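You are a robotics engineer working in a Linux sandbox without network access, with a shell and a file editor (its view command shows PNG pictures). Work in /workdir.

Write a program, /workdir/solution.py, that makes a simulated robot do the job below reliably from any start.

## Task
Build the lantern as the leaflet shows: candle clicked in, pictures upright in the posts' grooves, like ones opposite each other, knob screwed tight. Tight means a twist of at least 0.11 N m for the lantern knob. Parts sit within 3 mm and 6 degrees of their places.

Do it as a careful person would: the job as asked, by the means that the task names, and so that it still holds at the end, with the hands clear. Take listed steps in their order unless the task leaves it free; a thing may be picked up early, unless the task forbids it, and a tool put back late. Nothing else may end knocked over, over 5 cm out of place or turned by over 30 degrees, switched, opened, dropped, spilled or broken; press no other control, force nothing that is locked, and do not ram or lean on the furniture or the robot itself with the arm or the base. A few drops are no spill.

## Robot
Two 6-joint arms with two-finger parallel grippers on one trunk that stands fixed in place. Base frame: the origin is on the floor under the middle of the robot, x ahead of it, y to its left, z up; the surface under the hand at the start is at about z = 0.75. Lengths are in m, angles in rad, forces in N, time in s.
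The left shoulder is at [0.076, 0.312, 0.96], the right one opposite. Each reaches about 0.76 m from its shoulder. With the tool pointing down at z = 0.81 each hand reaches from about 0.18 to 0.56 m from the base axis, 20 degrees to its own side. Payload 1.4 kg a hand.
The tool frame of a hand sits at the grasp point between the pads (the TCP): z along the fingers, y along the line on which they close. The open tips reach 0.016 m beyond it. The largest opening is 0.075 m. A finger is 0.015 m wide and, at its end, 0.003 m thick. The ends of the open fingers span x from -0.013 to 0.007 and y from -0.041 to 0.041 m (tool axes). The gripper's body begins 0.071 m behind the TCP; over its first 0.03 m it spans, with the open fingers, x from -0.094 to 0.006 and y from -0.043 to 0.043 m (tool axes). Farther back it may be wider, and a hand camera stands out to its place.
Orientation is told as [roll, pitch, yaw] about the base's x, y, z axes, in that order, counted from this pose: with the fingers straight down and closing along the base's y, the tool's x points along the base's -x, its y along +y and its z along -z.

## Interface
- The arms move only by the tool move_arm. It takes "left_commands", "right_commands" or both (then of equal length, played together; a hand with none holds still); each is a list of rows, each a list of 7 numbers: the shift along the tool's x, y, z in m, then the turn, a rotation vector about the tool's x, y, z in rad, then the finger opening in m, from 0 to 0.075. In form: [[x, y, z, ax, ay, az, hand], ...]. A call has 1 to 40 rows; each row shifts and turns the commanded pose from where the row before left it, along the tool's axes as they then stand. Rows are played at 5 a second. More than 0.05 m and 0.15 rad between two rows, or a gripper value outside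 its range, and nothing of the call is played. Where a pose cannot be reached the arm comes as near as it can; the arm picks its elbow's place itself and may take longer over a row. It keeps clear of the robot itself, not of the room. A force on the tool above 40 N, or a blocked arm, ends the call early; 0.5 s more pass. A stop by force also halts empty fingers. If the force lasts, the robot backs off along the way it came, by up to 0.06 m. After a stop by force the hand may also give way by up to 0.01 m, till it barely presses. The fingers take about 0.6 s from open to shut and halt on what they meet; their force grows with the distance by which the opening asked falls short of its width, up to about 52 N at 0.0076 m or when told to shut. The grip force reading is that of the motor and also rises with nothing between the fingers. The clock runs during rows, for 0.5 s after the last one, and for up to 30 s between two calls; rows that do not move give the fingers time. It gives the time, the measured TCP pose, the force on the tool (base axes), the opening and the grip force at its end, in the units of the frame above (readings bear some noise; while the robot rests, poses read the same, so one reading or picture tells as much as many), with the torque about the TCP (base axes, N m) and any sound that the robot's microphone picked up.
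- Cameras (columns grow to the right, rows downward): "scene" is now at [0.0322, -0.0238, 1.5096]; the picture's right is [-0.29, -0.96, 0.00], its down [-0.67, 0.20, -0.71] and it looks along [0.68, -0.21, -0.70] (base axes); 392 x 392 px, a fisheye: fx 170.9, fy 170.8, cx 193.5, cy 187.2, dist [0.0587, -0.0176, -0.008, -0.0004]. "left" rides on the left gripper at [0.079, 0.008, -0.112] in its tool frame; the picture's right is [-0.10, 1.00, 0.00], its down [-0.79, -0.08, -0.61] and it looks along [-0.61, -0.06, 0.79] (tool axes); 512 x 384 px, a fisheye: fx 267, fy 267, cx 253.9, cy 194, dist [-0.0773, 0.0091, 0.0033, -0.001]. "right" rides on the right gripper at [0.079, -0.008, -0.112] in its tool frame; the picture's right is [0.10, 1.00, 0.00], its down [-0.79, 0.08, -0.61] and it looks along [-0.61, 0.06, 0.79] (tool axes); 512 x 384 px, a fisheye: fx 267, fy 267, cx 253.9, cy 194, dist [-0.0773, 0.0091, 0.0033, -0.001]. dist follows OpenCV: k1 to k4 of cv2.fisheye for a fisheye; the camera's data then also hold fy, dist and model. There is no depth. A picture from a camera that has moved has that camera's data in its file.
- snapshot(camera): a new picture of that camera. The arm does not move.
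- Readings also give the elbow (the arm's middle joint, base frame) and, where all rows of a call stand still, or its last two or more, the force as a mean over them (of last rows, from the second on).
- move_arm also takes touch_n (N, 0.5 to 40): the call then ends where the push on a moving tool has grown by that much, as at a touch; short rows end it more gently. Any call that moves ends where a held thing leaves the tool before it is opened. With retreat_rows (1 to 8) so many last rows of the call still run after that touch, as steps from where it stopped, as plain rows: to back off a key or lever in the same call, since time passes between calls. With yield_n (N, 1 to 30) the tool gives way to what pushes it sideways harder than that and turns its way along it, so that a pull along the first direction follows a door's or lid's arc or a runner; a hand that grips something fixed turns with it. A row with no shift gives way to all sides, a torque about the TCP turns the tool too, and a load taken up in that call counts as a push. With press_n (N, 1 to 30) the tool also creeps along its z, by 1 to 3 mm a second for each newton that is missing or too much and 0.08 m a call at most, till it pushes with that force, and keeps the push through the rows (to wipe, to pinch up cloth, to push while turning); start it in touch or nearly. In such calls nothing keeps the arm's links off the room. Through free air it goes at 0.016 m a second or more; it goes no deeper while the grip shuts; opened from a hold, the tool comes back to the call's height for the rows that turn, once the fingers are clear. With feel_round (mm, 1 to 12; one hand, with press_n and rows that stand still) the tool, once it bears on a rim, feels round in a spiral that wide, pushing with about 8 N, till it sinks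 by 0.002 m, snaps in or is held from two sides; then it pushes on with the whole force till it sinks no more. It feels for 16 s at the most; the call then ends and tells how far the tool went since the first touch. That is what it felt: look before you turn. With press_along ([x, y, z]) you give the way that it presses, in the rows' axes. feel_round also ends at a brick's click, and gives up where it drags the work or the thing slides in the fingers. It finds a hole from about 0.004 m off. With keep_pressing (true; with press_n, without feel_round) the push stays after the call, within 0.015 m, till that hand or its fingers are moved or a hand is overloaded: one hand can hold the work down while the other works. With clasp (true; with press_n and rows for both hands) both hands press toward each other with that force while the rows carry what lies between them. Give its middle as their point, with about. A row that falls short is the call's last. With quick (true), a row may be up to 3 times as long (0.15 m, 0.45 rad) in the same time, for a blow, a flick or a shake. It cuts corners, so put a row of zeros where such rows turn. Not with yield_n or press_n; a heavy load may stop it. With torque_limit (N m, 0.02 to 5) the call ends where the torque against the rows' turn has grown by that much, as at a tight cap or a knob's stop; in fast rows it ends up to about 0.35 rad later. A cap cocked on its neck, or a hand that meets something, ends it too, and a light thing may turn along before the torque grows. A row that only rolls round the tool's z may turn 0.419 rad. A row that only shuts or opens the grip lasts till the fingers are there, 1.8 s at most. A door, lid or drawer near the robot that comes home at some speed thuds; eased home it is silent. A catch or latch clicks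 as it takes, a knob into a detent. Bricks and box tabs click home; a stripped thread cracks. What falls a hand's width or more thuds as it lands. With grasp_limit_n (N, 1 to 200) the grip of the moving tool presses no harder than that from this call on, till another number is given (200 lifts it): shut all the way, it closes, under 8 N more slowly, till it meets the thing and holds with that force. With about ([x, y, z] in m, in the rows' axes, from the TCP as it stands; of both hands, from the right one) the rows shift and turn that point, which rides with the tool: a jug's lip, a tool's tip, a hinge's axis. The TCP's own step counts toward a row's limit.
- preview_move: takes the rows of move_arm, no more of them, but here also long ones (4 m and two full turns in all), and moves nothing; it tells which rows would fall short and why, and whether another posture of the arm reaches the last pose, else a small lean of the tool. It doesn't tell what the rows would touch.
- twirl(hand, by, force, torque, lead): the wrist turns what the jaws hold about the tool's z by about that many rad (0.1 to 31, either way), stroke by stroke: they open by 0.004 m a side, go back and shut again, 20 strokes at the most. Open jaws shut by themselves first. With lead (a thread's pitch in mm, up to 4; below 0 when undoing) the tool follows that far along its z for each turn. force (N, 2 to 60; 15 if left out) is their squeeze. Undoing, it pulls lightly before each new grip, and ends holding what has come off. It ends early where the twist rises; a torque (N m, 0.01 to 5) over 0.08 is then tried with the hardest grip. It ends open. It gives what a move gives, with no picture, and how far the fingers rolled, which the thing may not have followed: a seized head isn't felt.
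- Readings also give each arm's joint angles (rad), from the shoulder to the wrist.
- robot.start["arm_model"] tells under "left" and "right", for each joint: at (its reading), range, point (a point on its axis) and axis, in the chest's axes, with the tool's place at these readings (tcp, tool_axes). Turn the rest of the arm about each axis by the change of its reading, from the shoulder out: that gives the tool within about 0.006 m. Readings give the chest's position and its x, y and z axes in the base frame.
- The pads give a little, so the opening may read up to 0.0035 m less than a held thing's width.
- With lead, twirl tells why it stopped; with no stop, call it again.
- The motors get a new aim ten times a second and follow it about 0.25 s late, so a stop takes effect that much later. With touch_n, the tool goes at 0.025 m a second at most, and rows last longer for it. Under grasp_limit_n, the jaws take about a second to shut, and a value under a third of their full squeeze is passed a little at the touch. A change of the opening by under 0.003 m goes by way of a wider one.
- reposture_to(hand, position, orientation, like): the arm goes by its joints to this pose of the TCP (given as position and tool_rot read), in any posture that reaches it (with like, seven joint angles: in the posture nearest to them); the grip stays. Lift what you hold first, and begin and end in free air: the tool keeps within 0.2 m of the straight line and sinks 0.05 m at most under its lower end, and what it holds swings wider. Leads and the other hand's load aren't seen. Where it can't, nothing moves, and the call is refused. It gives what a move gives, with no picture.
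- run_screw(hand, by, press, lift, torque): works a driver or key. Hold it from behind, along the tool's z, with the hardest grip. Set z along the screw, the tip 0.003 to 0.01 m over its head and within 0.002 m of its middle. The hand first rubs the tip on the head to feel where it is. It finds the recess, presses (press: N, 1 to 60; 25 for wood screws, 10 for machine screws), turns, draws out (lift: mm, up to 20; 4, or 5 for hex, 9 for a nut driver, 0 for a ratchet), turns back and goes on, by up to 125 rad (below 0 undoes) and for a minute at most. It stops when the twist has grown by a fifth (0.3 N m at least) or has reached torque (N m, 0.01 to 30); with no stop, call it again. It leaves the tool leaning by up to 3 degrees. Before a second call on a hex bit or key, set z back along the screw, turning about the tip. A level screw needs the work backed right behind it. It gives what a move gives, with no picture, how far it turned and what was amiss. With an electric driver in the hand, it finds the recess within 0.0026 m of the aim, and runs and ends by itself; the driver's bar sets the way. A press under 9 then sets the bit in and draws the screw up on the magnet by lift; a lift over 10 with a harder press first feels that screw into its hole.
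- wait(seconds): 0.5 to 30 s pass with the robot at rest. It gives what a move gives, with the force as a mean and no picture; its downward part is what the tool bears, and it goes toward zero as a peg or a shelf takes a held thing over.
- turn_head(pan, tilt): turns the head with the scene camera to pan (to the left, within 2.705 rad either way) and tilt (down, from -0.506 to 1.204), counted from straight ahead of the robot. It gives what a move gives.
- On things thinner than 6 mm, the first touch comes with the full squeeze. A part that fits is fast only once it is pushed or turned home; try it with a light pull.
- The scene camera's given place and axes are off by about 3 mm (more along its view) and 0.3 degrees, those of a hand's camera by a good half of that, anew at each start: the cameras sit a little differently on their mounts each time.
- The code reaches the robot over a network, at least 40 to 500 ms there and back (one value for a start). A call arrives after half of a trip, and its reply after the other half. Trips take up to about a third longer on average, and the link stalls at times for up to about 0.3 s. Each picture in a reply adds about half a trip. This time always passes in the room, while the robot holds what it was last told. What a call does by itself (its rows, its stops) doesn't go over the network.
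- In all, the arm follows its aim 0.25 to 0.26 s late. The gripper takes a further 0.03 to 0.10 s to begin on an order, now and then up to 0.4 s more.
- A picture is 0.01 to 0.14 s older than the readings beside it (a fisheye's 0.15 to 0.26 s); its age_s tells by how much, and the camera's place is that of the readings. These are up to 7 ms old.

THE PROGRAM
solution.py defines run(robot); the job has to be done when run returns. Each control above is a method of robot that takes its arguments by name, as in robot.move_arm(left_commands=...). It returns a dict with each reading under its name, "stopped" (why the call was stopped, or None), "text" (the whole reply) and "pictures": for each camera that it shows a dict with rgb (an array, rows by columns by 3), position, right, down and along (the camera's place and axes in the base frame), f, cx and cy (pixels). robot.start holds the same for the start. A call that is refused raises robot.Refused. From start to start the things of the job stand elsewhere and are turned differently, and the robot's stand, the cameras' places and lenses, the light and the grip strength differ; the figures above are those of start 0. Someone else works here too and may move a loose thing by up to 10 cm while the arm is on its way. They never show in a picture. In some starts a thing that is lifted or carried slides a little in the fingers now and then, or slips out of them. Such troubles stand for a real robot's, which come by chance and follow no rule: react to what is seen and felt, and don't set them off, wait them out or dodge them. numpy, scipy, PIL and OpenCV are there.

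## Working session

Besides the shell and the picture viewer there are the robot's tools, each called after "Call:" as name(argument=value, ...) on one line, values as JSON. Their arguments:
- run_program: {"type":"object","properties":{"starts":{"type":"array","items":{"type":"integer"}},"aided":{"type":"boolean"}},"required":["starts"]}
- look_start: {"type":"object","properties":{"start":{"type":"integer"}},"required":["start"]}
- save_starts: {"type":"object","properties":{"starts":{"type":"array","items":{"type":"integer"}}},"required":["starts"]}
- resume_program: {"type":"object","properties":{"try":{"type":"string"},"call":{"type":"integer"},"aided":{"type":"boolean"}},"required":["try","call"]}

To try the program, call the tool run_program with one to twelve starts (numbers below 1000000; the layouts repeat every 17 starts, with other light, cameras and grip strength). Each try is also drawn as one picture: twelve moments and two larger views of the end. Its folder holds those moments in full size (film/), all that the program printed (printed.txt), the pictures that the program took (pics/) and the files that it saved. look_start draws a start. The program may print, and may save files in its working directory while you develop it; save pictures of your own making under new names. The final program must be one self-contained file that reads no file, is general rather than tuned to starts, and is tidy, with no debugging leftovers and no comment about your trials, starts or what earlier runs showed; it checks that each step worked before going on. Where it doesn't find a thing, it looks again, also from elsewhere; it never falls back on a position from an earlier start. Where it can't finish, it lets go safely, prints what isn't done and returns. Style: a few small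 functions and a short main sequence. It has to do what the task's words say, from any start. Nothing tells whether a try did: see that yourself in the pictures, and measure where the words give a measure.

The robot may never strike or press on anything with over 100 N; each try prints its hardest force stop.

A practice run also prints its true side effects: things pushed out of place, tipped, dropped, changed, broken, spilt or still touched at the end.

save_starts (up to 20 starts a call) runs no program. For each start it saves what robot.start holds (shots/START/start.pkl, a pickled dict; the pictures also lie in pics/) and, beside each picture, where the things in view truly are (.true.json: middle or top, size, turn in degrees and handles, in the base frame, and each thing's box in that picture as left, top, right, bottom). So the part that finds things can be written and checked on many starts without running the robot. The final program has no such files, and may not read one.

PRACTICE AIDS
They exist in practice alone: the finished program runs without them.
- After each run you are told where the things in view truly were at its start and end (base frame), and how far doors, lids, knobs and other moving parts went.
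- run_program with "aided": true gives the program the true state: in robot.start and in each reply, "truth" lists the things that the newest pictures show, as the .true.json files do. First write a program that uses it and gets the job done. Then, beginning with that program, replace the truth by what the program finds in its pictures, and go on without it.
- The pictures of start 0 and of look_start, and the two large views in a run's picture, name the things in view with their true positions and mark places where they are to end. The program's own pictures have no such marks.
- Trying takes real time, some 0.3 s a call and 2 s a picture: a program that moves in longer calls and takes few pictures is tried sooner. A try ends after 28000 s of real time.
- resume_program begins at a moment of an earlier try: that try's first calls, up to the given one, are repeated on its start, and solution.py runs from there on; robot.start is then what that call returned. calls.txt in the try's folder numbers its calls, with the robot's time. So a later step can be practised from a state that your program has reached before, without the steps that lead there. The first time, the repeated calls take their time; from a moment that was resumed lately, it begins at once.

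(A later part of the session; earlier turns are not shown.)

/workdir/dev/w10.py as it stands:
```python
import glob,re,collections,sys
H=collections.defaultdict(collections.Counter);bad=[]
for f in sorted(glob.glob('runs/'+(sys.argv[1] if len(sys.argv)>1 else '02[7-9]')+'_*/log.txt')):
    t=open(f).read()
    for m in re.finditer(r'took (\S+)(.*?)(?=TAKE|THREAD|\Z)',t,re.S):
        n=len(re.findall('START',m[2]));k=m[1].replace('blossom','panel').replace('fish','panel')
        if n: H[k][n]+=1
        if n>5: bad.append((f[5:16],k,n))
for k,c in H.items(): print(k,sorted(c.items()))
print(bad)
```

Call:
run_program(starts=[76,77,78,79,80,81,82,83,84,85,87,89])

```text
start 76: the program ran to its end; ended at 1746 s after 943 calls; force stops 0; side effects: none; picture: runs/032_start76/film.png
truly, at the start (base frame, m): lantern base middle [0.445, -0.001, 0.765], turned -85.0 degrees; lantern post middle [0.435, 0.144, 0.819], turned -93.0 degrees; lantern post middle [0.487, 0.141, 0.819], turned 87.0 degrees; lantern post middle [0.539, 0.139, 0.819], turned -3.0 degrees; lantern post middle [0.591, 0.137, 0.819], turned 177.0 degrees; blossom panel middle [0.439, 0.269, 0.806], turned -93.0 degrees; fish panel middle [0.491, 0.266, 0.806], turned -93.0 degrees; blossom panel middle [0.595, 0.262, 0.806], turned -93.0 degrees; fish panel middle [0.543, 0.264, 0.806], turned -93.0 degrees; top frame middle [0.441, -0.185, 0.798], turned -92.0 degrees; large roof middle [0.602, -0.197, 0.772], turned -92.0 degrees; small roof middle [0.597, -0.347, 0.769], turned -92.0 degrees; plastic candle middle [0.597, 0.05, 0.776], turned 145.0 degrees; lantern knob middle [0.477, -0.37, 0.773], turned -148.0 degrees; red plug middle [0.43, -0.518, 0.756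], turned 90.0 degrees; yellow plug middle [0.472, -0.533, 0.756], turned 90.0 degrees
truly, at the end (base frame, m): lantern base middle [0.41, 0.005, 0.765], turned -85.0 degrees; lantern post middle [0.451, 0.055, 0.822], turned -175.0 degrees; lantern post middle [0.368, -0.045, 0.822], turned 5.0 degrees; lantern post middle [0.36, 0.047, 0.822], turned -85.0 degrees; blossom panel middle [0.364, 0.001, 0.822], turned -85.0 degrees; fish panel middle [0.406, 0.051, 0.822], turned 5.0 degrees; top frame middle [0.41, 0.005, 0.917], turned -85.0 degrees; large roof middle [0.41, 0.005, 0.903], turned -85.0 degrees; small roof middle [0.41, 0.005, 0.936], turned -85.0 degrees; lantern knob middle [0.41, 0.005, 0.97], turned -86.0 degrees; red plug middle [0.43, -0.518, 0.756], turned 90.0 degrees; yellow plug middle [0.472, -0.533, 0.756], turned 90.0 degrees; blue plug middle [0.514, -0.503, 0.756], turned 90.0 degrees
truly, parts that move: slide switch slides from 0 (shut) to 14 (open) mm: 0 at the start, 0 to 0 on the way, 0 at the end
[943] end, real 3766 cpu 204

start 77: the program ran to its end; ended at 1871 s after 837 calls; force stops 0; side effects: none; picture: runs/032_start77/film.png
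truly, at the start (base frame, m): lantern base middle [0.561, -0.014, 0.765], turned 38.0 degrees; lantern post middle [0.395, 0.135, 0.819], turned -90.0 degrees; lantern post middle [0.447, 0.135, 0.819], turned 90.0 degrees; lantern post middle [0.499, 0.135, 0.819], turned 0.0 degrees; lantern post middle [0.551, 0.135, 0.819], turned -180.0 degrees; blossom panel middle [0.393, 0.26, 0.806], turned -90.0 degrees; fish panel middle [0.445, 0.26, 0.806], turned -90.0 degrees; blossom panel middle [0.549, 0.26, 0.806], turned -90.0 degrees; fish panel middle [0.497, 0.26, 0.806], turned -90.0 degrees; top frame middle [0.37, 0.01, 0.794], turned -30.0 degrees; large roof middle [0.574, -0.22, 0.772], turned -90.0 degrees; small roof middle [0.574, -0.37, 0.769], turned -90.0 degrees; plastic candle middle [0.311, 0.249, 0.776], turned -149.0 degrees; lantern knob middle [0.373, -0.169, 0.773], turned 128.0 degrees; red plug middle [0.38, -0.518, 0.756], turned 90.0 degrees; yellow plug middle [0.422, -0.533, 0.756], turned 90.0 degrees
truly, at the end (base frame, m): lantern base middle [0.354, -0.013, 0.765], turned 89.0 degrees; lantern post middle [0.401, 0.032, 0.822], turned 179.0 degrees; lantern post middle [0.308, -0.059, 0.822], turned 0.0 degrees; lantern post middle [0.309, 0.033, 0.822], turned -91.0 degrees; blossom panel middle [0.308, -0.014, 0.822], turned -91.0 degrees; fish panel middle [0.355, 0.033, 0.822], turned -1.0 degrees; top frame middle [0.354, -0.014, 0.917], turned -91.0 degrees; large roof middle [0.354, -0.014, 0.903], turned -91.0 degrees; small roof middle [0.354, -0.014, 0.936], turned -91.0 degrees; lantern knob middle [0.354, -0.014, 0.97], turned -164.0 degrees; red plug middle [0.38, -0.518, 0.756], turned 90.0 degrees; yellow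 plug middle [0.422, -0.533, 0.756], turned 90.0 degrees; blue plug middle [0.464, -0.503, 0.756], turned 90.0 degrees
truly, parts that move: slide switch slides from 0 (shut) to 14 (open) mm: 0 at the start, 0 to 0 on the way, 0 at the end
[837] end, real 3834 cpu 184

start 78: the program ran to its end; ended at 1648 s after 856 calls; force stops 0; side effects: none; picture: runs/032_start78/film.png
truly, at the start (base frame, m): lantern base middle [0.601, -0.004, 0.765], turned 78.0 degrees; lantern post middle [0.41, 0.149, 0.819], turned -88.0 degrees; lantern post middle [0.462, 0.151, 0.819], turned 92.0 degrees; lantern post middle [0.514, 0.153, 0.819], turned 2.0 degrees; lantern post middle [0.566, 0.155, 0.819], turned -178.0 degrees; blossom panel middle [0.403, 0.274, 0.806], turned -88.0 degrees; fish panel middle [0.455, 0.276, 0.806], turned -88.0 degrees; blossom panel middle [0.559, 0.28, 0.806], turned -88.0 degrees; fish panel middle [0.507, 0.278, 0.806], turned -88.0 degrees; top frame middle [0.397, -0.223, 0.798], turned 92.0 degrees; large roof middle [0.564, -0.197, 0.772], turned -86.0 degrees; small roof middle [0.574, -0.347, 0.769], turned -86.0 degrees; plastic candle middle [0.324, 0.239, 0.776], turned 25.0 degrees; lantern knob middle [0.47, 0.025, 0.769], turned -30.0 degrees; lantern parts tray middle [0.494, -0.262, 0.755], turned -86.0 degrees; lantern parts rack middle [0.506, 0.238, 0.76], turned -88.0 degrees
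truly, at the end (base frame, m): lantern base middle [0.362, 0.019, 0.765], turned 0.0 degrees; blossom panel middle [0.316, 0.02, 0.822], turned -91.0 degrees; large roof middle [0.362, 0.019, 0.903], turned -1.0 degrees; small roof middle [0.362, 0.019, 0.936], turned -1.0 degrees; lantern knob middle [0.362, 0.019, 0.97], turned 9.0 degrees; red plug middle [0.38, -0.518, 0.756], turned 90.0 degrees; yellow plug middle [0.422, -0.533, 0.756], turned 90.0 degrees; blue plug middle [0.464, -0.503, 0.756], turned 90.0 degrees
truly, parts that move: slide switch slides from 0 (shut) to 14 (open) mm: 0 at the start, 0 to 0 on the way, 0 at the end
[856] end, real 3316 cpu 196

start 79: the program ran to its end; ended at 1398 s after 711 calls; force stops 0; side effects: none; picture: runs/032_start79/film.png
truly, at the start (base frame, m): lantern base middle [0.548, 0.008, 0.765], turned -70.0 degrees; lantern post middle [0.404, 0.146, 0.819], turned -91.0 degrees; lantern post middle [0.456, 0.145, 0.819], turned 89.0 degrees; lantern post middle [0.508, 0.144, 0.819], turned -1.0 degrees; lantern post middle [0.56, 0.143, 0.819], turned 179.0 degrees; blossom panel middle [0.405, 0.271, 0.806], turned -91.0 degrees; fish panel middle [0.457, 0.27, 0.806], turned -91.0 degrees; blossom panel middle [0.561, 0.268, 0.806], turned -91.0 degrees; fish panel middle [0.509, 0.269, 0.806], turned -91.0 degrees; top frame middle [0.39, -0.207, 0.798], turned -82.0 degrees; large roof middle [0.55, -0.193, 0.772], turned -82.0 degrees; small roof middle [0.531, -0.344, 0.769], turned -153.0 degrees; plastic candle middle [0.37, 0.244, 0.782], turned -76.0 degrees; lantern knob middle [0.38, -0.405, 0.773], turned -28.0 degrees; lantern parts tray middle [0.485, -0.262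, 0.755], turned -82.0 degrees; lantern parts rack middle [0.506, 0.229, 0.76], turned -91.0 degrees
truly, at the end (base frame, m): lantern base middle [0.362, 0.007, 0.765], turned -91.0 degrees; lantern post middle [0.317, 0.054, 0.822], turned -91.0 degrees; lantern post middle [0.315, -0.038, 0.822], turned -1.0 degrees; lantern post middle [0.409, 0.052, 0.822], turned 179.0 degrees; fish panel middle [0.316, 0.008, 0.822], turned -92.0 degrees; blossom panel middle [0.362, 0.053, 0.822], turned -2.0 degrees; top frame middle [0.362, 0.007, 0.917], turned -1.0 degrees; large roof middle [0.362, 0.007, 0.903], turned -1.0 degrees; small roof middle [0.362, 0.007, 0.936], turned -91.0 degrees; lantern knob middle [0.362, 0.007, 0.97], turned 73.0 degrees; red plug middle [0.38, -0.518, 0.756], turned 90.0 degrees; yellow plug middle [0.422, -0.533, 0.756], turned 90.0 degrees; blue plug middle [0.464, -0.503, 0.756], turned 90.0 degrees
[711] end, real 2493 cpu 168

start 80: the program ran to its end; ended at 1429 s after 695 calls; force stops 0; side effects: none; picture: runs/032_start80/film.png
truly, at the start (base frame, m): lantern base middle [0.388, -0.1, 0.765], turned -65.0 degrees; lantern post middle [0.346, 0.044, 0.819], turned -89.0 degrees; lantern post middle [0.398, 0.045, 0.819], turned 91.0 degrees; lantern post middle [0.45, 0.045, 0.819], turned 1.0 degrees; lantern post middle [0.502, 0.046, 0.819], turned -179.0 degrees; blossom panel middle [0.343, 0.169, 0.806], turned -89.0 degrees; fish panel middle [0.395, 0.17, 0.806], turned -89.0 degrees; blossom panel middle [0.499, 0.171, 0.806], turned -89.0 degrees; fish panel middle [0.447, 0.17, 0.806], turned -89.0 degrees; top frame middle [0.367, -0.296, 0.798], turned -95.0 degrees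; large roof middle [0.526, -0.319, 0.772], turned -95.0 degrees; small roof middle [0.48, -0.454, 0.769], turned -12.0 degrees; plastic candle middle [0.517, -0.053, 0.776], turned -60.0 degrees; lantern knob middle [0.564, -0.506, 0.773], turned -46.0 degrees; lantern parts rack middle [0.445, 0.13, 0.76], turned -89.0 degrees; lantern parts tray middle [0.447, -0.372, 0.755], turned -95.0 degrees
truly, at the end (base frame, m): lantern base middle [0.313, -0.078, 0.765], turned -11.0 degrees; lantern post middle [0.276, -0.024, 0.822], turned -101.0 degrees; lantern post middle [0.259, -0.115, 0.822], turned -11.0 degrees; lantern post middle [0.366, -0.042, 0.822], turned 168.0 degrees; blossom panel middle [0.321, -0.033, 0.822], turned -12.0 degrees; fish panel middle [0.267, -0.069, 0.822], turned -102.0 degrees; top frame middle [0.313, -0.078, 0.917], turned -11.0 degrees; large roof middle [0.313, -0.078, 0.903], turned -12.0 degrees; small roof middle [0.313, -0.078, 0.936], turned 78.0 degrees; lantern knob middle [0.313, -0.078, 0.97], turned 72.0 degrees; red plug middle [0.33, -0.618, 0.756], turned 90.0 degrees; yellow plug middle [0.372, -0.633, 0.756], turned 90.0 degrees; blue plug middle [0.414, -0.603, 0.756], turned 90.0 degrees; lantern parts tray middle [0.447, -0.373, 0.755], turned -96.0 degrees
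[695] end, real 2502 cpu 168

start 81: the program ran to its end; ended at 1962 s after 811 calls; force stops 0; side effects: none; picture: runs/032_start81/film.png
truly, at the start (base frame, m): lantern base middle [0.403, -0.046, 0.765], turned 116.0 degrees; lantern post middle [0.354, 0.087, 0.819], turned -88.0 degrees; lantern post middle [0.406, 0.089, 0.819], turned 92.0 degrees; lantern post middle [0.458, 0.09, 0.819], turned 2.0 degrees; lantern post middle [0.51, 0.092, 0.819], turned -178.0 degrees; blossom panel middle [0.349, 0.212, 0.806], turned -88.0 degrees; fish panel middle [0.401, 0.214, 0.806], turned -88.0 degrees; blossom panel middle [0.505, 0.217, 0.806], turned -88.0 degrees; fish panel middle [0.453, 0.215, 0.806], turned -88.0 degrees; top frame middle [0.343, -0.274, 0.798], turned -83.0 degrees; large roof middle [0.504, -0.262, 0.772], turned -83.0 degrees; small roof middle [0.522, -0.411, 0.769], turned -83.0 degrees; plastic candle middle [0.559, -0.018, 0.776], turned -64.0 degrees; lantern knob middle [0.367, -0.17, 0.769], turned 18.0 degrees; lantern parts tray middle [0.438, -0.331, 0.755], turned -83.0 degrees; lantern parts rack middle [0.452, 0.175, 0.76], turned -88.0 degrees
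truly, at the end (base frame, m): lantern base middle [0.309, -0.031, 0.765], turned 79.0 degrees; lantern post middle [0.363, 0.005, 0.822], turned 169.0 degrees; lantern post middle [0.255, -0.068, 0.822], turned -10.0 degrees; lantern post middle [0.272, 0.022, 0.822], turned -102.0 degrees; blossom panel middle [0.317, 0.014, 0.822], turned -11.0 degrees; fish panel middle [0.263, -0.023, 0.822], turned -101.0 degrees; top frame middle [0.309, -0.031, 0.917], turned -11.0 degrees; large roof middle [0.309, -0.032, 0.903], turned -11.0 degrees; small roof middle [0.308, -0.032, 0.936], turned -11.0 degrees; lantern knob middle [0.309, -0.031, 0.97], turned 111.0 degrees; red plug middle [0.33, -0.568, 0.756], turned 90.0 degrees; yellow plug middle [0.372, -0.583, 0.756], turned 90.0 degrees; blue plug middle [0.414, -0.553, 0.756], turned 90.0 degrees; lantern parts tray middle [0.437, -0.326, 0.755], turned -83.0 degrees
[811] end, real 3843 cpu 195

start 82: the program ran to its end; ended at 1826 s after 953 calls; force stops 0; side effects: none; picture: runs/032_start82/film.png
truly, at the start (base frame, m): lantern base middle [0.36, -0.105, 0.765], turned 112.0 degrees; lantern post middle [0.345, 0.035, 0.819], turned -90.0 degrees; lantern post middle [0.397, 0.035, 0.819], turned 90.0 degrees; lantern post middle [0.449, 0.035, 0.819], turned 0.0 degrees; lantern post middle [0.501, 0.035, 0.819], turned -180.0 degrees; blossom panel middle [0.343, 0.16, 0.806], turned -90.0 degrees; fish panel middle [0.395, 0.16, 0.806], turned -90.0 degrees; blossom panel middle [0.499, 0.16, 0.806], turned -90.0 degrees; fish panel middle [0.447, 0.16, 0.806], turned -90.0 degrees; top frame middle [0.363, -0.312, 0.798], turned -90.0 degrees; large roof middle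 [0.524, -0.32, 0.772], turned -90.0 degrees; small roof middle [0.524, -0.47, 0.769], turned -90.0 degrees; plastic candle middle [0.604, 0.061, 0.776], turned 96.0 degrees; lantern knob middle [0.403, -0.427, 0.773], turned 73.0 degrees; lantern parts rack middle [0.445, 0.12, 0.76], turned -90.0 degrees; lantern parts tray middle [0.45, -0.38, 0.755], turned -90.0 degrees
truly, at the end (base frame, m): lantern base middle [0.315, -0.083, 0.765], turned 85.0 degrees; lantern post middle [0.365, -0.042, 0.822], turned 174.0 degrees; lantern post middle [0.265, -0.124, 0.822], turned -6.0 degrees; lantern post middle [0.274, -0.033, 0.822], turned -96.0 degrees; blossom panel middle [0.269, -0.079, 0.822], turned -96.0 degrees; fish panel middle [0.32, -0.038, 0.822], turned -6.0 degrees; top frame middle [0.315, -0.083, 0.917], turned -96.0 degrees; large roof middle [0.315, -0.083, 0.903], turned -96.0 degrees; small roof middle [0.315, -0.083, 0.936], turned -6.0 degrees; lantern knob middle [0.315, -0.083, 0.97], turned -173.0 degrees; red plug middle [0.33, -0.618, 0.756], turned 90.0 degrees; yellow plug middle [0.372, -0.633, 0.756], turned 90.0 degrees; blue plug middle [0.414, -0.603, 0.756], turned 90.0 degrees; lantern parts tray middle [0.45, -0.38, 0.755], turned -90.0 degrees
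truly, parts that move: slide switch slides from 0 (shut) to 14 (open) mm: 0 at the start, 0 to 0 on the way, 0 at the end
[631] the left arm was stopped: out of reach
[953] end, real 4042 cpu 220

start 83: the program ran to its end; ended at 1472 s after 773 calls; force stops 0; side effects: none; picture: runs/032_start83/film.png
truly, at the start (base frame, m): lantern base middle [0.418, -0.123, 0.765], turned -93.0 degrees; lantern post middle [0.295, 0.035, 0.819], turned -90.0 degrees; lantern post middle [0.347, 0.035, 0.819], turned 90.0 degrees; lantern post middle [0.399, 0.035, 0.819], turned 0.0 degrees; lantern post middle [0.451, 0.035, 0.819], turned -180.0 degrees; blossom panel middle [0.293, 0.16, 0.806], turned -90.0 degrees; fish panel middle [0.345, 0.16, 0.806], turned -90.0 degrees; blossom panel middle [0.449, 0.16, 0.806], turned -90.0 degrees; fish panel middle [0.397, 0.16, 0.806], turned -90.0 degrees; top frame middle [0.32, -0.318, 0.798], turned -89.0 degrees; large roof middle [0.481, -0.323, 0.772], turned -89.0 degrees; small roof middle [0.435, -0.476, 0.769], turned 9.0 degrees; plastic candle middle [0.496, 0.177, 0.782], turned 71.0 degrees; lantern knob middle [0.22, -0.296, 0.769], turned 53.0 degrees; lantern parts rack middle [0.395, 0.12, 0.76], turned -90.0 degrees; lantern parts tray middle [0.408, -0.384, 0.755], turned -89.0 degrees
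truly, at the end (base frame, m): lantern base middle [0.281, -0.097, 0.765], turned -21.0 degrees; lantern post middle [0.255, -0.038, 0.822], turned -111.0 degrees; lantern post middle [0.222, -0.124, 0.822], turned -22.0 degrees; lantern post middle [0.341, -0.071, 0.822], turned 159.0 degrees; blossom panel middle [0.298, -0.055, 0.822], turned -22.0 degrees; fish panel middle [0.239, -0.08, 0.822], turned -112.0 degrees; top frame middle [0.281, -0.097, 0.917], turned -22.0 degrees; large roof middle [0.281, -0.098, 0.903], turned -22.0 degrees; small roof middle [0.281, -0.098, 0.936], turned 68.0 degrees; lantern knob middle [0.281, -0.097, 0.97], turned -166.0 degrees; red plug middle [0.28, -0.618, 0.756], turned 90.0 degrees; yellow plug middle [0.322, -0.633, 0.756], turned 90.0 degrees; blue plug middle [0.364, -0.603, 0.756], turned 90.0 degrees; lantern parts tray middle [0.408, -0.384, 0.755], turned -89.0 degrees
[86] the left arm was stopped: out of reach
[773] end, real 2983 cpu 184

start 84: the program ran to its end; ended at 1961 s after 1000 calls; force stops 0; side effects: none; picture: runs/032_start84/film.png
truly, at the start (base frame, m): lantern base middle [0.507, -0.09, 0.765], turned -81.0 degrees; lantern post middle [0.329, 0.049, 0.819], turned -87.0 degrees; lantern post middle [0.381, 0.052, 0.819], turned 93.0 degrees; lantern post middle [0.433, 0.055, 0.819], turned 3.0 degrees; lantern post middle [0.485, 0.057, 0.819], turned -177.0 degrees; blossom panel middle [0.321, 0.174, 0.806], turned -87.0 degrees; fish panel middle [0.373, 0.176, 0.806], turned -87.0 degrees; blossom panel middle [0.477, 0.182, 0.806], turned -87.0 degrees; fish panel middle [0.425, 0.179, 0.806], turned -87.0 degrees; top frame middle [0.347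, -0.339, 0.798], turned -85.0 degrees; large roof middle [0.507, -0.292, 0.772], turned -87.0 degrees; small roof middle [0.514, -0.441, 0.769], turned -87.0 degrees; plastic candle middle [0.552, 0.068, 0.782], turned 154.0 degrees; lantern knob middle [0.421, -0.45, 0.773], turned 20.0 degrees; lantern parts rack middle [0.425, 0.139, 0.76], turned -87.0 degrees; lantern parts tray middle [0.436, -0.355, 0.755], turned -87.0 degrees
truly, at the end (base frame, m): lantern base middle [0.317, -0.072, 0.765], turned -11.0 degrees; lantern post middle [0.281, -0.018, 0.822], turned -102.0 degrees; lantern post middle [0.263, -0.108, 0.822], turned -10.0 degrees; lantern post middle [0.371, -0.035, 0.822], turned 168.0 degrees; blossom panel middle [0.272, -0.064, 0.822], turned -101.0 degrees; fish panel middle [0.326, -0.027, 0.822], turned -11.0 degrees; top frame middle [0.317, -0.072, 0.917], turned -11.0 degrees; large roof middle [0.317, -0.072, 0.903], turned -10.0 degrees; small roof middle [0.317, -0.072, 0.936], turned -11.0 degrees; lantern knob middle [0.317, -0.072, 0.97], turned 136.0 degrees; red plug middle [0.33, -0.618, 0.756], turned 90.0 degrees; yellow plug middle [0.372, -0.633, 0.756], turned 90.0 degrees; blue plug middle [0.414, -0.603, 0.756], turned 90.0 degrees; lantern parts tray middle [0.436, -0.355, 0.755], turned -87.0 degrees
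[1000] end, real 4130 cpu 213

start 85: the program ran to its end; ended at 1521 s after 698 calls; force stops 0; side effects: none; picture: runs/032_start85/film.png
truly, at the start (base frame, m): lantern base middle [0.566, -0.003, 0.765], turned 171.0 degrees; lantern post middle [0.445, 0.135, 0.819], turned -90.0 degrees; lantern post middle [0.497, 0.135, 0.819], turned 90.0 degrees; lantern post middle [0.549, 0.135, 0.819], turned 0.0 degrees; lantern post middle [0.601, 0.135, 0.819], turned -180.0 degrees; blossom panel middle [0.443, 0.26, 0.806], turned -90.0 degrees; fish panel middle [0.495, 0.26, 0.806], turned -90.0 degrees; blossom panel middle [0.599, 0.26, 0.806], turned -90.0 degrees; fish panel middle [0.547, 0.26, 0.806], turned -90.0 degrees; top frame middle [0.439, -0.24, 0.798], turned -3.0 degrees; large roof middle [0.611, -0.202, 0.772], turned -94.0 degrees; small roof middle [0.57, -0.335, 0.769], turned -93.0 degrees; plastic candle middle [0.365, 0.174, 0.776], turned -104.0 degrees; lantern knob middle [0.476, -0.388, 0.773], turned 86.0 degrees; lantern parts tray middle [0.533, -0.257, 0.755], turned -94.0 degrees
truly, at the end (base frame, m): lantern base middle [0.415, 0.008, 0.765], turned -171.0 degrees; lantern post middle [0.377, -0.045, 0.822], turned 9.0 degrees; lantern post middle [0.363, 0.046, 0.822], turned -82.0 degrees; blossom panel middle [0.37, 0.001, 0.822], turned -82.0 degrees; fish panel middle [0.409, 0.053, 0.822], turned 8.0 degrees; top frame middle [0.415, 0.008, 0.917], turned 8.0 degrees; large roof middle [0.415, 0.008, 0.903], turned -83.0 degrees; small roof middle [0.416, 0.007, 0.936], turned -81.0 degrees; lantern knob middle [0.415, 0.008, 0.97], turned 164.0 degrees; red plug middle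 [0.43, -0.518, 0.756], turned 90.0 degrees; yellow plug middle [0.472, -0.533, 0.756], turned 90.0 degrees; blue plug middle [0.514, -0.503, 0.756], turned 90.0 degrees
[698] end, real 2620 cpu 145

start 87: the program ran to its end; ended at 1983 s after 1111 calls; force stops 0; side effects: none; picture: runs/032_start87/film.png
truly, at the start (base frame, m): lantern base middle [0.346, -0.16, 0.765], turned 27.0 degrees; lantern post middle [0.34, 0.003, 0.819], turned -93.0 degrees; lantern post middle [0.392, 0.0, 0.819], turned 87.0 degrees; lantern post middle [0.444, -0.003, 0.819], turned -3.0 degrees; lantern post middle [0.496, -0.006, 0.819], turned 177.0 degrees; blossom panel middle [0.346, 0.128, 0.806], turned -93.0 degrees; fish panel middle [0.398, 0.125, 0.806], turned -93.0 degrees; blossom panel middle [0.502, 0.119, 0.806], turned -93.0 degrees; fish panel middle [0.45, 0.122, 0.806], turned -93.0 degrees; top frame middle [0.369, -0.399, 0.798], turned -80.0 degrees; large roof middle [0.524, -0.37, 0.772], turned -90.0 degrees; small roof middle [0.524, -0.52, 0.769], turned -90.0 degrees; plastic candle middle [0.515, -0.116, 0.776], turned 95.0 degrees; lantern knob middle [0.268, -0.343, 0.769], turned -109.0 degrees; lantern parts tray middle [0.45, -0.43, 0.755], turned -90.0 degrees; lantern parts rack middle [0.445, 0.082, 0.76], turned -93.0 degrees
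truly, at the end (base frame, m): lantern base middle [0.307, -0.115, 0.765], turned 79.0 degrees; lantern post middle [0.361, -0.079, 0.822], turned 168.0 degrees; lantern post middle [0.253, -0.151, 0.822], turned -11.0 degrees; lantern post middle [0.271, -0.061, 0.822], turned -100.0 degrees; blossom panel middle [0.262, -0.106, 0.822], turned -101.0 degrees; fish panel middle [0.316, -0.07, 0.822], turned -11.0 degrees; top frame middle [0.307, -0.115, 0.917], turned -11.0 degrees; large roof middle [0.308, -0.115, 0.903], turned -11.0 degrees; small roof middle [0.308, -0.115, 0.936], turned -11.0 degrees; lantern knob middle [0.307, -0.115, 0.97], turned 41.0 degrees; red plug middle [0.33, -0.668, 0.756], turned 90.0 degrees; yellow plug middle [0.372, -0.683, 0.756], turned 90.0 degrees; blue plug middle [0.414, -0.653, 0.756], turned 90.0 degrees; lantern parts tray middle [0.45, -0.43, 0.755], turned -90.0 degrees
truly, parts that move: slide switch slides from 0 (shut) to 14 (open) mm: 0 at the start, 0 to 0 on the way, 0 at the end
[557] the left arm was stopped: out of reach
[1111] end, real 4436 cpu 247

start 89: the program ran to its end; ended at 1457 s after 713 calls; force stops 0; side effects: none; picture: runs/032_start89/film.png
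truly, at the start (base frame, m): lantern base middle [0.448, -0.022, 0.765], turned -85.0 degrees; lantern post middle [0.317, 0.141, 0.819], turned -83.0 degrees; lantern post middle [0.368, 0.147, 0.819], turned 97.0 degrees; lantern post middle [0.42, 0.153, 0.819], turned 7.0 degrees; lantern post middle [0.472, 0.159, 0.819], turned -173.0 degrees; blossom panel middle [0.3, 0.265, 0.806], turned -83.0 degrees; fish panel middle [0.352, 0.271, 0.806], turned -83.0 degrees; blossom panel middle [0.455, 0.283, 0.806], turned -83.0 degrees; fish panel middle [0.403, 0.277, 0.806], turned -83.0 degrees; top frame middle [0.318, -0.198, 0.798], turned -91.0 degrees; large roof middle [0.479, -0.209, 0.772], turned -91.0 degrees; small roof middle [0.424, -0.361, 0.769], turned 79.0 degrees; plastic candle middle [0.334, -0.061, 0.776], turned 29.0 degrees; lantern knob middle [0.227, -0.064, 0.769], turned 10.0 degrees; lantern parts tray middle [0.404, -0.268, 0.755], turned -91.0 degrees; lantern parts rack middle [0.406, 0.237, 0.76], turned -83.0 degrees
truly, at the end (base frame, m): lantern base middle [0.338, 0.009, 0.765], turned -81.0 degrees; lantern post middle [0.376, 0.061, 0.822], turned -171.0 degrees; lantern post middle [0.3, -0.044, 0.822], turned 9.0 degrees; lantern post middle [0.285, 0.047, 0.822], turned -81.0 degrees; blossom panel middle [0.293, 0.001, 0.822], turned -82.0 degrees; fish panel middle [0.331, 0.054, 0.822], turned 8.0 degrees; top frame middle [0.338, 0.009, 0.917], turned -81.0 degrees; large roof middle [0.338, 0.009, 0.903], turned -81.0 degrees; small roof middle [0.338, 0.008, 0.936], turned 99.0 degrees; lantern knob middle [0.338, 0.009, 0.97], turned -7.0 degrees; red plug middle [0.28, -0.518, 0.756], turned 90.0 degrees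; yellow plug middle [0.322, -0.533, 0.756], turned 90.0 degrees; blue plug middle [0.364, -0.503, 0.756], turned 90.0 degrees; circuit board middle [0.49, -0.73, 0.783], turned -90.0 degrees; lantern parts tray middle [0.404, -0.268, 0.755], turned -91.0 degrees
[713] end, real 2594 cpu 178
```

```bash
cd /workdir; python3 dev/w10.py 032; for d in runs/032_*; do echo "$d: $(grep -c SLID $d/log.txt) slid; sounds: $(grep SOUND $d/log.txt | sed 's/.*heard//' | cut -c1-50 | tr '\n' '|')"; grep stroke $d/log.txt | awk '{printf "%s/%s ",$5,$7}'; echo; done
```

```text
candle [(1, 12)]
post [(1, 40), (2, 2), (3, 2), (4, 2), (7, 2)]
panel [(1, 34), (2, 7), (3, 4), (4, 2), (6, 1)]
top [(1, 7), (2, 1), (3, 1), (4, 1), (8, 1), (9, 1)]
large [(1, 11), (2, 1)]
small [(1, 11), (2, 1)]
knob [(1, 10), (2, 1), (5, 1)]
[('032_start76', 'post', 7), ('032_start82', 'post', 7), ('032_start84', 'top', 8), ('032_start87', 'panel', 6), ('032_start87', 'top', 9)]
runs/032_start76: 1 slid; sounds: : snap|
0.06/7.5 0.07/6.5 0.09/6.4 0.09/5.9 0.07/5.4 0.05/5.1 0.01/4.8 0.03/4.3 0.08/4.0 0.09/3.5 0.05/3.3 0.07/2.6 0.04/2.6 0.05/2.2 0.05/1.9 0.08/1.5 0.09/1.1 0.35/0.8 
runs/032_start77: 6 slid; sounds: : snap|
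-0.01/7.5 0.08/6.9 0.05/6.3 0.07/6.0 0.07/5.6 0.07/5.2 0.08/4.6 0.11/3.8 0.07/3.5 0.07/3.4 0.06/3.0 0.03/2.6 0.03/2.2 0.05/1.7 0.38/1.5 
runs/032_start78: 1 slid; sounds: : snap|
0.01/7.5 0.06/6.4 0.1/5.9 0.08/5.5 0.1/5.3 0.08/5.0 0.05/4.6 0.06/4.3 0.04/4.0 0.03/3.6 0.08/3.1 0.05/2.9 0.06/2.3 0.08/1.9 0.32/1.5 
runs/032_start79: 1 slid; sounds: : snap|
0.02/7.5 0.07/5.9 0.08/5.2 0.05/5.0 0.08/4.6 0.03/4.1 0.07/3.9 0.08/3.5 0.03/3.2 0.06/2.6 0.05/2.4 0.1/1.9 0.06/1.6 0.08/1.2 0.27/0.8 
runs/032_start80: 1 slid; sounds: : snap|
0.04/7.5 0.03/6.6 0.07/6.0 0.06/5.5 0.08/5.2 0.07/4.7 0.06/4.2 0.07/3.8 0.03/3.4 0.05/3.1 0.04/2.6 0.08/2.2 0.04/1.8 0.06/1.3 0.31/0.9 
runs/032_start81: 5 slid; sounds: : snap|
0.05/7.5 0.1/6.9 0.06/6.6 0.01/6.5 0.06/6.0 0.04/5.7 0.07/5.5 0.07/5.1 0.08/4.5 0.07/4.2 0.07/3.7 0.07/3.4 0.08/3.0 0.06/2.6 0.4/2.0 
runs/032_start82: 11 slid; sounds: : snap|
0.04/7.5 0.05/7.0 0.07/6.2 0.09/5.8 0.1/5.4 0.09/5.0 0.05/4.7 0.05/4.2 0.05/3.8 0.08/3.5 0.0/3.0 0.04/2.6 0.02/2.2 0.05/2.0 0.41/1.6 
runs/032_start83: 2 slid; sounds: : snap|
0.07/7.5 0.02/6.4 0.07/5.5 0.07/5.0 0.07/4.5 0.03/4.1 -0.01/3.7 0.05/3.2 0.08/2.7 0.07/2.5 0.07/1.9 0.05/1.4 0.06/1.2 0.03/0.6 0.41/0.3 
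runs/032_start84: 6 slid; sounds: : snap|
0.02/7.5 0.05/6.9 0.05/6.4 0.09/5.8 0.04/4.8 0.07/4.7 0.05/4.4 0.07/3.3 0.06/3.4 0.04/3.1 0.04/2.7 0.09/2.3 0.06/1.9 0.08/1.2 0.48/0.9 
runs/032_start85: 2 slid; sounds: : snap|
0.01/7.5 0.09/6.1 0.08/5.8 0.1/5.6 0.08/5.1 0.08/4.9 0.09/4.4 0.07/4.1 0.04/3.8 0.08/3.7 0.06/3.5 0.05/3.1 0.09/2.9 0.09/2.6 0.07/2.5 0.06/2.2 0.13/2.1 0.43/1.7 
runs/032_start87: 7 slid; sounds: : snap|
-0.01/7.5 0.05/6.4 0.07/5.5 0.0/5.1 0.09/4.7 0.1/4.2 0.09/3.8 0.06/3.4 0.06/2.9 0.05/2.4 0.03/2.1 0.07/1.8 0.06/1.3 0.06/0.8 0.45/0.5 
runs/032_start89: 4 slid; sounds: : snap|
0.04/7.5 0.04/6.1 0.05/5.6 0.1/5.2 0.06/4.9 0.08/4.3 0.05/4.1 0.07/3.7 0.06/3.3 0.04/3.0 0.05/2.7 0.09/2.1 0.11/1.9 0.05/1.6 0.07/1.3 0.08/1.0 0.36/0.5 
```

View /workdir/runs/032_start78/film.png

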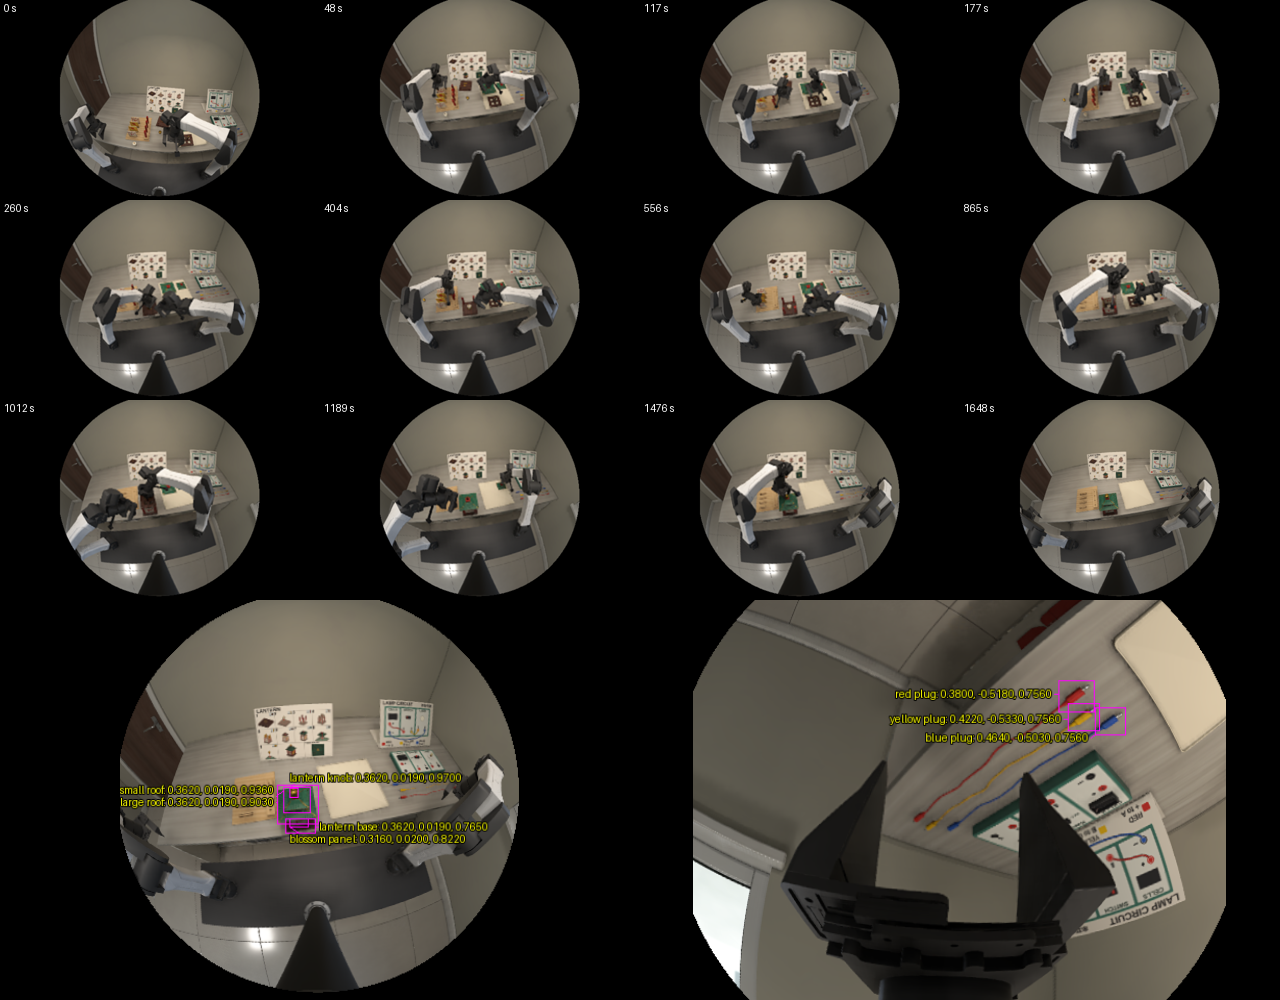

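```bash
cd /workdir; grep -E "TAKE top|START top|pressed|aligned|watch|SLID|INSERTED top" runs/032_start87/log.txt | sed -n '/TAKE top/,/INSERTED top/p' | cut -c1-130
```

```text
[618 1113s] TAKE top frame [0.378, -0.399, 0.755]
[632 1135s] watch 0.312
[648 1158s] aligned [-0.13 -0.72 -0.26 -0.08 -0.02  0.3 ]
[650 1163s]   pressed 1 [ 2.98 -2.96 13.12 -0.43 -0.68 -0.22] [1.5, 1.1, 7.2]
[654 1169s]   pressed 1 [ 3.9  -2.12 12.99 -0.6  -0.88 -0.77] [2.9, 0.7, 9.4]
[659 1176s]   pressed 1 [ 3.43 -3.79 13.2  -0.57 -0.81 -0.39] [2.0, 0.0, 6.0]
[659 1176s]   START top frame 0 False [ 3.43 -3.79 13.2  -0.57 -0.81 -0.39] 
[674 1191s] aligned [-2.04  0.72 -0.42  0.09  0.01 -0.23]
[676 1195s]   pressed 1 [ 3.34 -3.69 13.13 -0.32 -0.82 -0.52] [1.0, 0.9, 7.0]
[681 1203s]   pressed 1 [ 6.03 -5.63 11.64 -1.47 -1.43 -0.04] [1.8, 1.3, 4.6]
[686 1212s]   pressed 1 [ 3.67 -3.27 12.9  -0.09 -0.7   0.06] [1.0, 0.2, 7.5]
[686 1212s]   START top frame 1 False [ 3.67 -3.27 12.9  -0.09 -0.7   0.06] 
[701 1226s] aligned [-1.95  1.15 -0.39 -0.    0.09 -0.16]
[703 1230s]   pressed 1 [ 3.54 -6.25 10.04 -1.71 -0.17 -0.23] [1.8, -0.2, 3.9]
[708 1238s]   pressed 1 [ 3.12 -0.25 13.08 -0.11 -1.09 -0.05] [2.3, 1.2, 7.9]
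[713 1246s]   pressed 1 [ 7.64 -4.03 12.81 -0.2  -1.13 -0.39] [1.5, 0.5, 7.3]
[713 1246s]   START top frame 2 False [ 7.64 -4.03 12.81 -0.2  -1.13 -0.39] 
[718 1251s] watch 0.309
[727 1260s] aligned [-0.93  0.73 -1.02  0.06 -0.02  0.07]
[729 1264s]   pressed 1 [ 3.06  0.49 10.41 -0.44 -0.82 -0.74] [1.9, 2.8, 6.1]
[733 1270s]   pressed 1 [ 8.48 -4.51 13.77 -0.34 -2.46 -0.09] [2.0, 0.5, 6.5]
[738 1278s]   pressed 1 [13.67 -3.1  13.76 -0.34 -2.45  0.01] [3.0, 1.1, 6.3]
[738 1278s]   START top frame 3 False [13.67 -3.1  13.76 -0.34 -2.45  0.01] 
[742 1280s] SLID top frame [ 0.66 -0.15 -0.48 -0.27  4.67  0.38]
[753 1293s] aligned [-1.38  1.03 -0.51  0.07 -0.12 -0.39]
[755 1297s]   pressed 1 [ 0.95 -0.38 13.29 -0.33 -1.17 -1.01] [0.8, 1.8, 7.1]
[759 1303s]   pressed 1 [ 3.61 -6.54 12.94 -0.36 -1.29 -0.42] [1.6, 0.9, 7.4]
[764 1311s]   pressed 1 [ 4.81 -4.75 13.11 -0.39 -1.29 -0.71] [1.1, -0.4, 5.7]
[764 1311s]   START top frame 4 False [ 4.81 -4.75 13.11 -0.39 -1.29 -0.71] 
[781 1329s] aligned [-1.27  0.81  0.6  -0.18 -0.39  0.25]
[783 1334s]   pressed 1 [-0.24 -1.15 12.82 -0.21 -0.84 -0.72] [1.7, 0.2, 6.9]
[787 1340s]   pressed 1 [ 4.44 -5.08 13.11 -0.42 -0.72 -0.44] [2.7, 0.2, 7.0]
[791 1346s]   pressed 1 [ 3.75 -1.45 13.04 -0.37 -0.88 -0.78] [3.0, 1.1, 7.7]
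[791 1346s]   START top frame 5 False [ 3.75 -1.45 13.04 -0.37 -0.88 -0.78] 
[807 1363s] aligned [-1.37 -0.2   0.98 -0.19 -0.24 -0.14]
[809 1368s]   pressed 1 [ 0.22 -4.24 12.91 -0.28 -0.72 -0.94] [0.6, 0.3, 6.4]
[813 1374s]   pressed 1 [ 6.65 -1.43 12.99 -0.27 -0.93 -0.49] [1.7, 0.3, 7.2]
[818 1382s]   pressed 1 [ 1.24  0.47 12.79 -0.3  -0.81 -0.15] [1.4, 0.3, 6.9]
[818 1382s]   START top frame 6 False [ 1.24  0.47 12.79 -0.3  -0.81 -0.15] 
[824 1395s] watch 0.281
[837 1407s] aligned [-1.04  0.5  -0.38  0.17 -0.21 -0.37]
[839 1412s]   pressed 1 [ 3.05 -4.62 12.65 -0.05 -0.94 -1.28] [1.6, 1.3, 7.1]
[844 1420s]   pressed 1 [ 4.03 -1.36 12.57 -0.38 -0.68 -0.71] [1.9, 0.2, 8.4]
[849 1428s]   pressed 1 [ 3.05 -2.64 12.86 -0.18 -1.18 -0.3 ] [2.1, -0.1, 6.6]
[849 1428s]   START top frame 7 False [ 3.05 -2.64 12.86 -0.18 -1.18 -0.3 ] 
[865 1444s] aligned [-1.46  1.27  0.34  0.07 -0.1   0.06]
[867 1448s]   pressed 1 [-0.97 -1.5   4.5  -0.28  0.48 -0.27] [0.4, 1.4, 0.1]
[867 1448s]   START top frame 8 True [-0.97 -1.5   4.5  -0.28  0.48 -0.27] 
[869 1452s]   pressed 2 [ 3.29  0.03  2.33  0.09 -0.72  0.22] [0.9, -0.5, 2.1]
[877 1458s] INSERTED top frame [ 0.72  0.01  1.87  0.39 -0.39 -0.06]
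```

```bash
cd /workdir; grep -E "TAKE top|START top|pressed|aligned|watch|SLID|INSERTED top" runs/032_start84/log.txt | sed -n '/TAKE top/,/INSERTED top/p' | cut -c1-130; grep -h -B3 -A3 "STOP" runs/032_start8[237]/log.txt | cut -c1-260
```

```text
[447 910s] TAKE top frame [0.345, -0.337, 0.756]
[460 934s] watch 0.281
[474 959s] aligned [-0.4   1.04 -1.84  0.15 -0.26 -0.13]
[476 964s]   pressed 1 [-3.4  -3.55 14.16 -0.97  0.42 -0.62] [-0.6, 0.5, 7.5]
[481 973s]   pressed 1 [-2.88 -4.56 13.95 -1.28  0.44 -0.64] [1.3, 0.2, 5.8]
[485 980s]   pressed 1 [-2.96 -4.21 13.97 -1.46  0.53 -0.45] [3.1, 1.4, 6.8]
[485 980s]   START top frame 0 False [-2.96 -4.21 13.97 -1.46  0.53 -0.45] 
[501 999s] aligned [-1.1   1.99 -0.54  0.12 -0.1  -0.17]
[503 1004s]   pressed 1 [-4.14 -3.9  14.27 -0.99  0.34 -0.88] [1.8, 1.1, 7.2]
[508 1013s]   pressed 1 [ 0.36 -4.76 14.1  -1.28  0.31 -0.05] [1.0, 1.0, 6.4]
[513 1021s]   pressed 1 [-5.   -3.89 14.03 -1.35  0.27 -0.47] [1.5, 0.2, 6.7]
[513 1021s]   START top frame 1 False [-5.   -3.89 14.03 -1.35  0.27 -0.47] 
[528 1040s] aligned [ 0.22  0.72 -0.62 -0.06 -0.    0.51]
[530 1046s]   pressed 1 [ 0.05 -5.38 14.64 -0.88  0.22  0.01] [1.8, 1.3, 8.4]
[535 1054s]   pressed 1 [-0.65 -2.47 14.27 -1.15  0.19 -0.28] [2.8, 1.5, 8.0]
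[539 1061s]   pressed 1 [-5.81 -5.78 14.   -1.18  0.29 -0.77] [1.2, 0.9, 6.7]
[539 1061s]   START top frame 2 False [-5.81 -5.78 14.   -1.18  0.29 -0.77] 
[544 1067s] watch 0.28
[556 1083s] aligned [-0.57  1.01 -0.72 -0.05  0.02  0.01]
[558 1088s]   pressed 1 [-0.07 -4.21 13.93 -1.02  0.54 -0.65] [0.7, 0.9, 7.6]
[563 1097s]   pressed 1 [-4.72 -3.8  14.12 -1.33  0.41 -0.24] [2.4, 1.5, 7.6]
[567 1104s]   pressed 1 [ -3.28 -10.18  13.98  -1.33   0.4   -0.29] [2.1, 1.5, 8.0]
[567 1104s]   START top frame 3 False [ -3.28 -10.18  13.98  -1.33   0.4   -0.29] 
[581 1120s] aligned [-1.13  2.13 -2.51  0.06  0.08  0.27]
[583 1125s]   pressed 1 [-1.12 -5.39 12.95 -1.98  0.42  0.07] [-1.6, 0.5, 3.8]
[587 1132s]   pressed 1 [-6.3  -3.83 14.01 -1.    0.36 -0.69] [0.4, 0.9, 7.3]
[591 1138s]   pressed 1 [-3.02 -4.23 13.97 -1.13  0.39 -0.51] [0.4, 1.4, 7.1]
[591 1138s]   START top frame 4 False [-3.02 -4.23 13.97 -1.13  0.39 -0.51] 
[606 1155s] aligned [-0.79  1.99 -1.61  0.04 -0.14 -0.38]
[608 1160s]   pressed 1 [-2.61 -1.3  14.29 -1.02  0.24 -1.08] [2.6, 1.5, 9.2]
[612 1167s]   pressed 1 [-2.85 -4.37 14.17 -1.15  0.45 -0.63] [2.3, 1.4, 8.3]
[617 1176s]   pressed 1 [-0.62 -5.74 14.64 -1.19  0.36 -0.28] [0.3, 1.1, 6.6]
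[617 1176s]   START top frame 5 False [-0.62 -5.74 14.64 -1.19  0.36 -0.28] 
[630 1191s] aligned [-0.77  0.67 -0.05  0.03  0.12 -0.19]
[632 1196s]   pressed 1 [-4.09 -3.17 14.4  -0.89  0.42 -0.66] [2.6, 0.8, 6.6]
[636 1203s]   pressed 1 [-0.95 -7.95 14.31 -1.2   0.28 -0.04] [1.5, 0.9, 6.2]
[640 1210s]   pressed 1 [-1.56 -3.45 14.61 -1.35  0.33 -0.57] [2.1, 1.0, 7.1]
[640 1210s]   START top frame 6 False [-1.56 -3.45 14.61 -1.35  0.33 -0.57] 
[646 1226s] watch 0.282
[648 1226s] SLID top frame [-0.09 -0.01 -1.02 -0.71  3.21  0.32]
[661 1245s] aligned [-0.21  1.23 -1.59  0.19 -0.07  0.21]
[663 1250s]   pressed 1 [-0.9   2.18  4.37  0.33 -0.14 -0.  ] [-0.4, 0.5, -0.6]
[663 1250s]   START top frame 7 True [-0.9   2.18  4.37  0.33 -0.14 -0.  ] 
[665 1254s]   pressed 2 [-1.06 -1.08  3.35 -0.38 -0.22 -0.15] [2.0, 0.6, 3.3]
[673 1262s] INSERTED top frame [-0.72  0.33  1.95 -0.27 -0.19  0.07]
[629 1155s] look 212 left top0.84 rac0.63 pos0.89 pos1.00 pos0.94 pos0.97 fis0.58 fis0.87 blo0.87 blo0.76 can1.25
[629 1155s]   mouths [48.53 -0.27  4.43] [-45.29  -0.19   4.4 ]
[629 1155s]   START fish panel 0 True [-2.74  1.84 90.79  0.39  0.09  0.6 ] 
[630 1160s]    STOP move_arm None left hand out of reach, approached as far as the arm can: row 14 (row 14: the arm would meet the other arm; short by 0.005 m and 0.0 rad) 
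[631 1160s] PRINT the left arm was stopped: out of reach
[636 1168s] look 213 right bas0.86 lar1.13 pos0.73 pos0.90 pos0.82 pos0.84 fis1.03 fis1.03 blo0.97 blo0.73 can1.09
[636 1168s] watch 0.311
--
[80 173s] took candle left 0.0324 tilt 12
[83 179s] look 20 right bas0.89 lar1.16
[83 179s] watch 0.342
[85 189s]    STOP move_arm None left hand out of reach, approached as far as the arm can: row 2 (row 2: the arm would meet the other arm; short by 0.009 m and 0.0 rad) 
[86 190s] PRINT the left arm was stopped: out of reach
[89 194s] look 21 right bas0.91 lar1.10 top0.89 sma1.09 can0.99 can0.99
[89 194s] watch 0.372
--
[550 970s] look 193 right rac0.83 fis0.66 fis0.71
[554 975s] look 194 right rac0.83 fis0.76 fis0.76
[554 975s] took fish panel right 0.0022 tilt 30
[556 987s]    STOP move_arm None left hand out of reach, approached as far as the arm can: row 4 (row 4: the arm would meet the other arm; short by 0.011 m and 0.035 rad) 
[557 987s] PRINT the left arm was stopped: out of reach
[561 1006s] look 195 left bas0.72 pos0.91 pos0.87 pos0.75 pos0.89 blo0.40! blo0.99 can0.90
[561 1006s] watch 0.339
```

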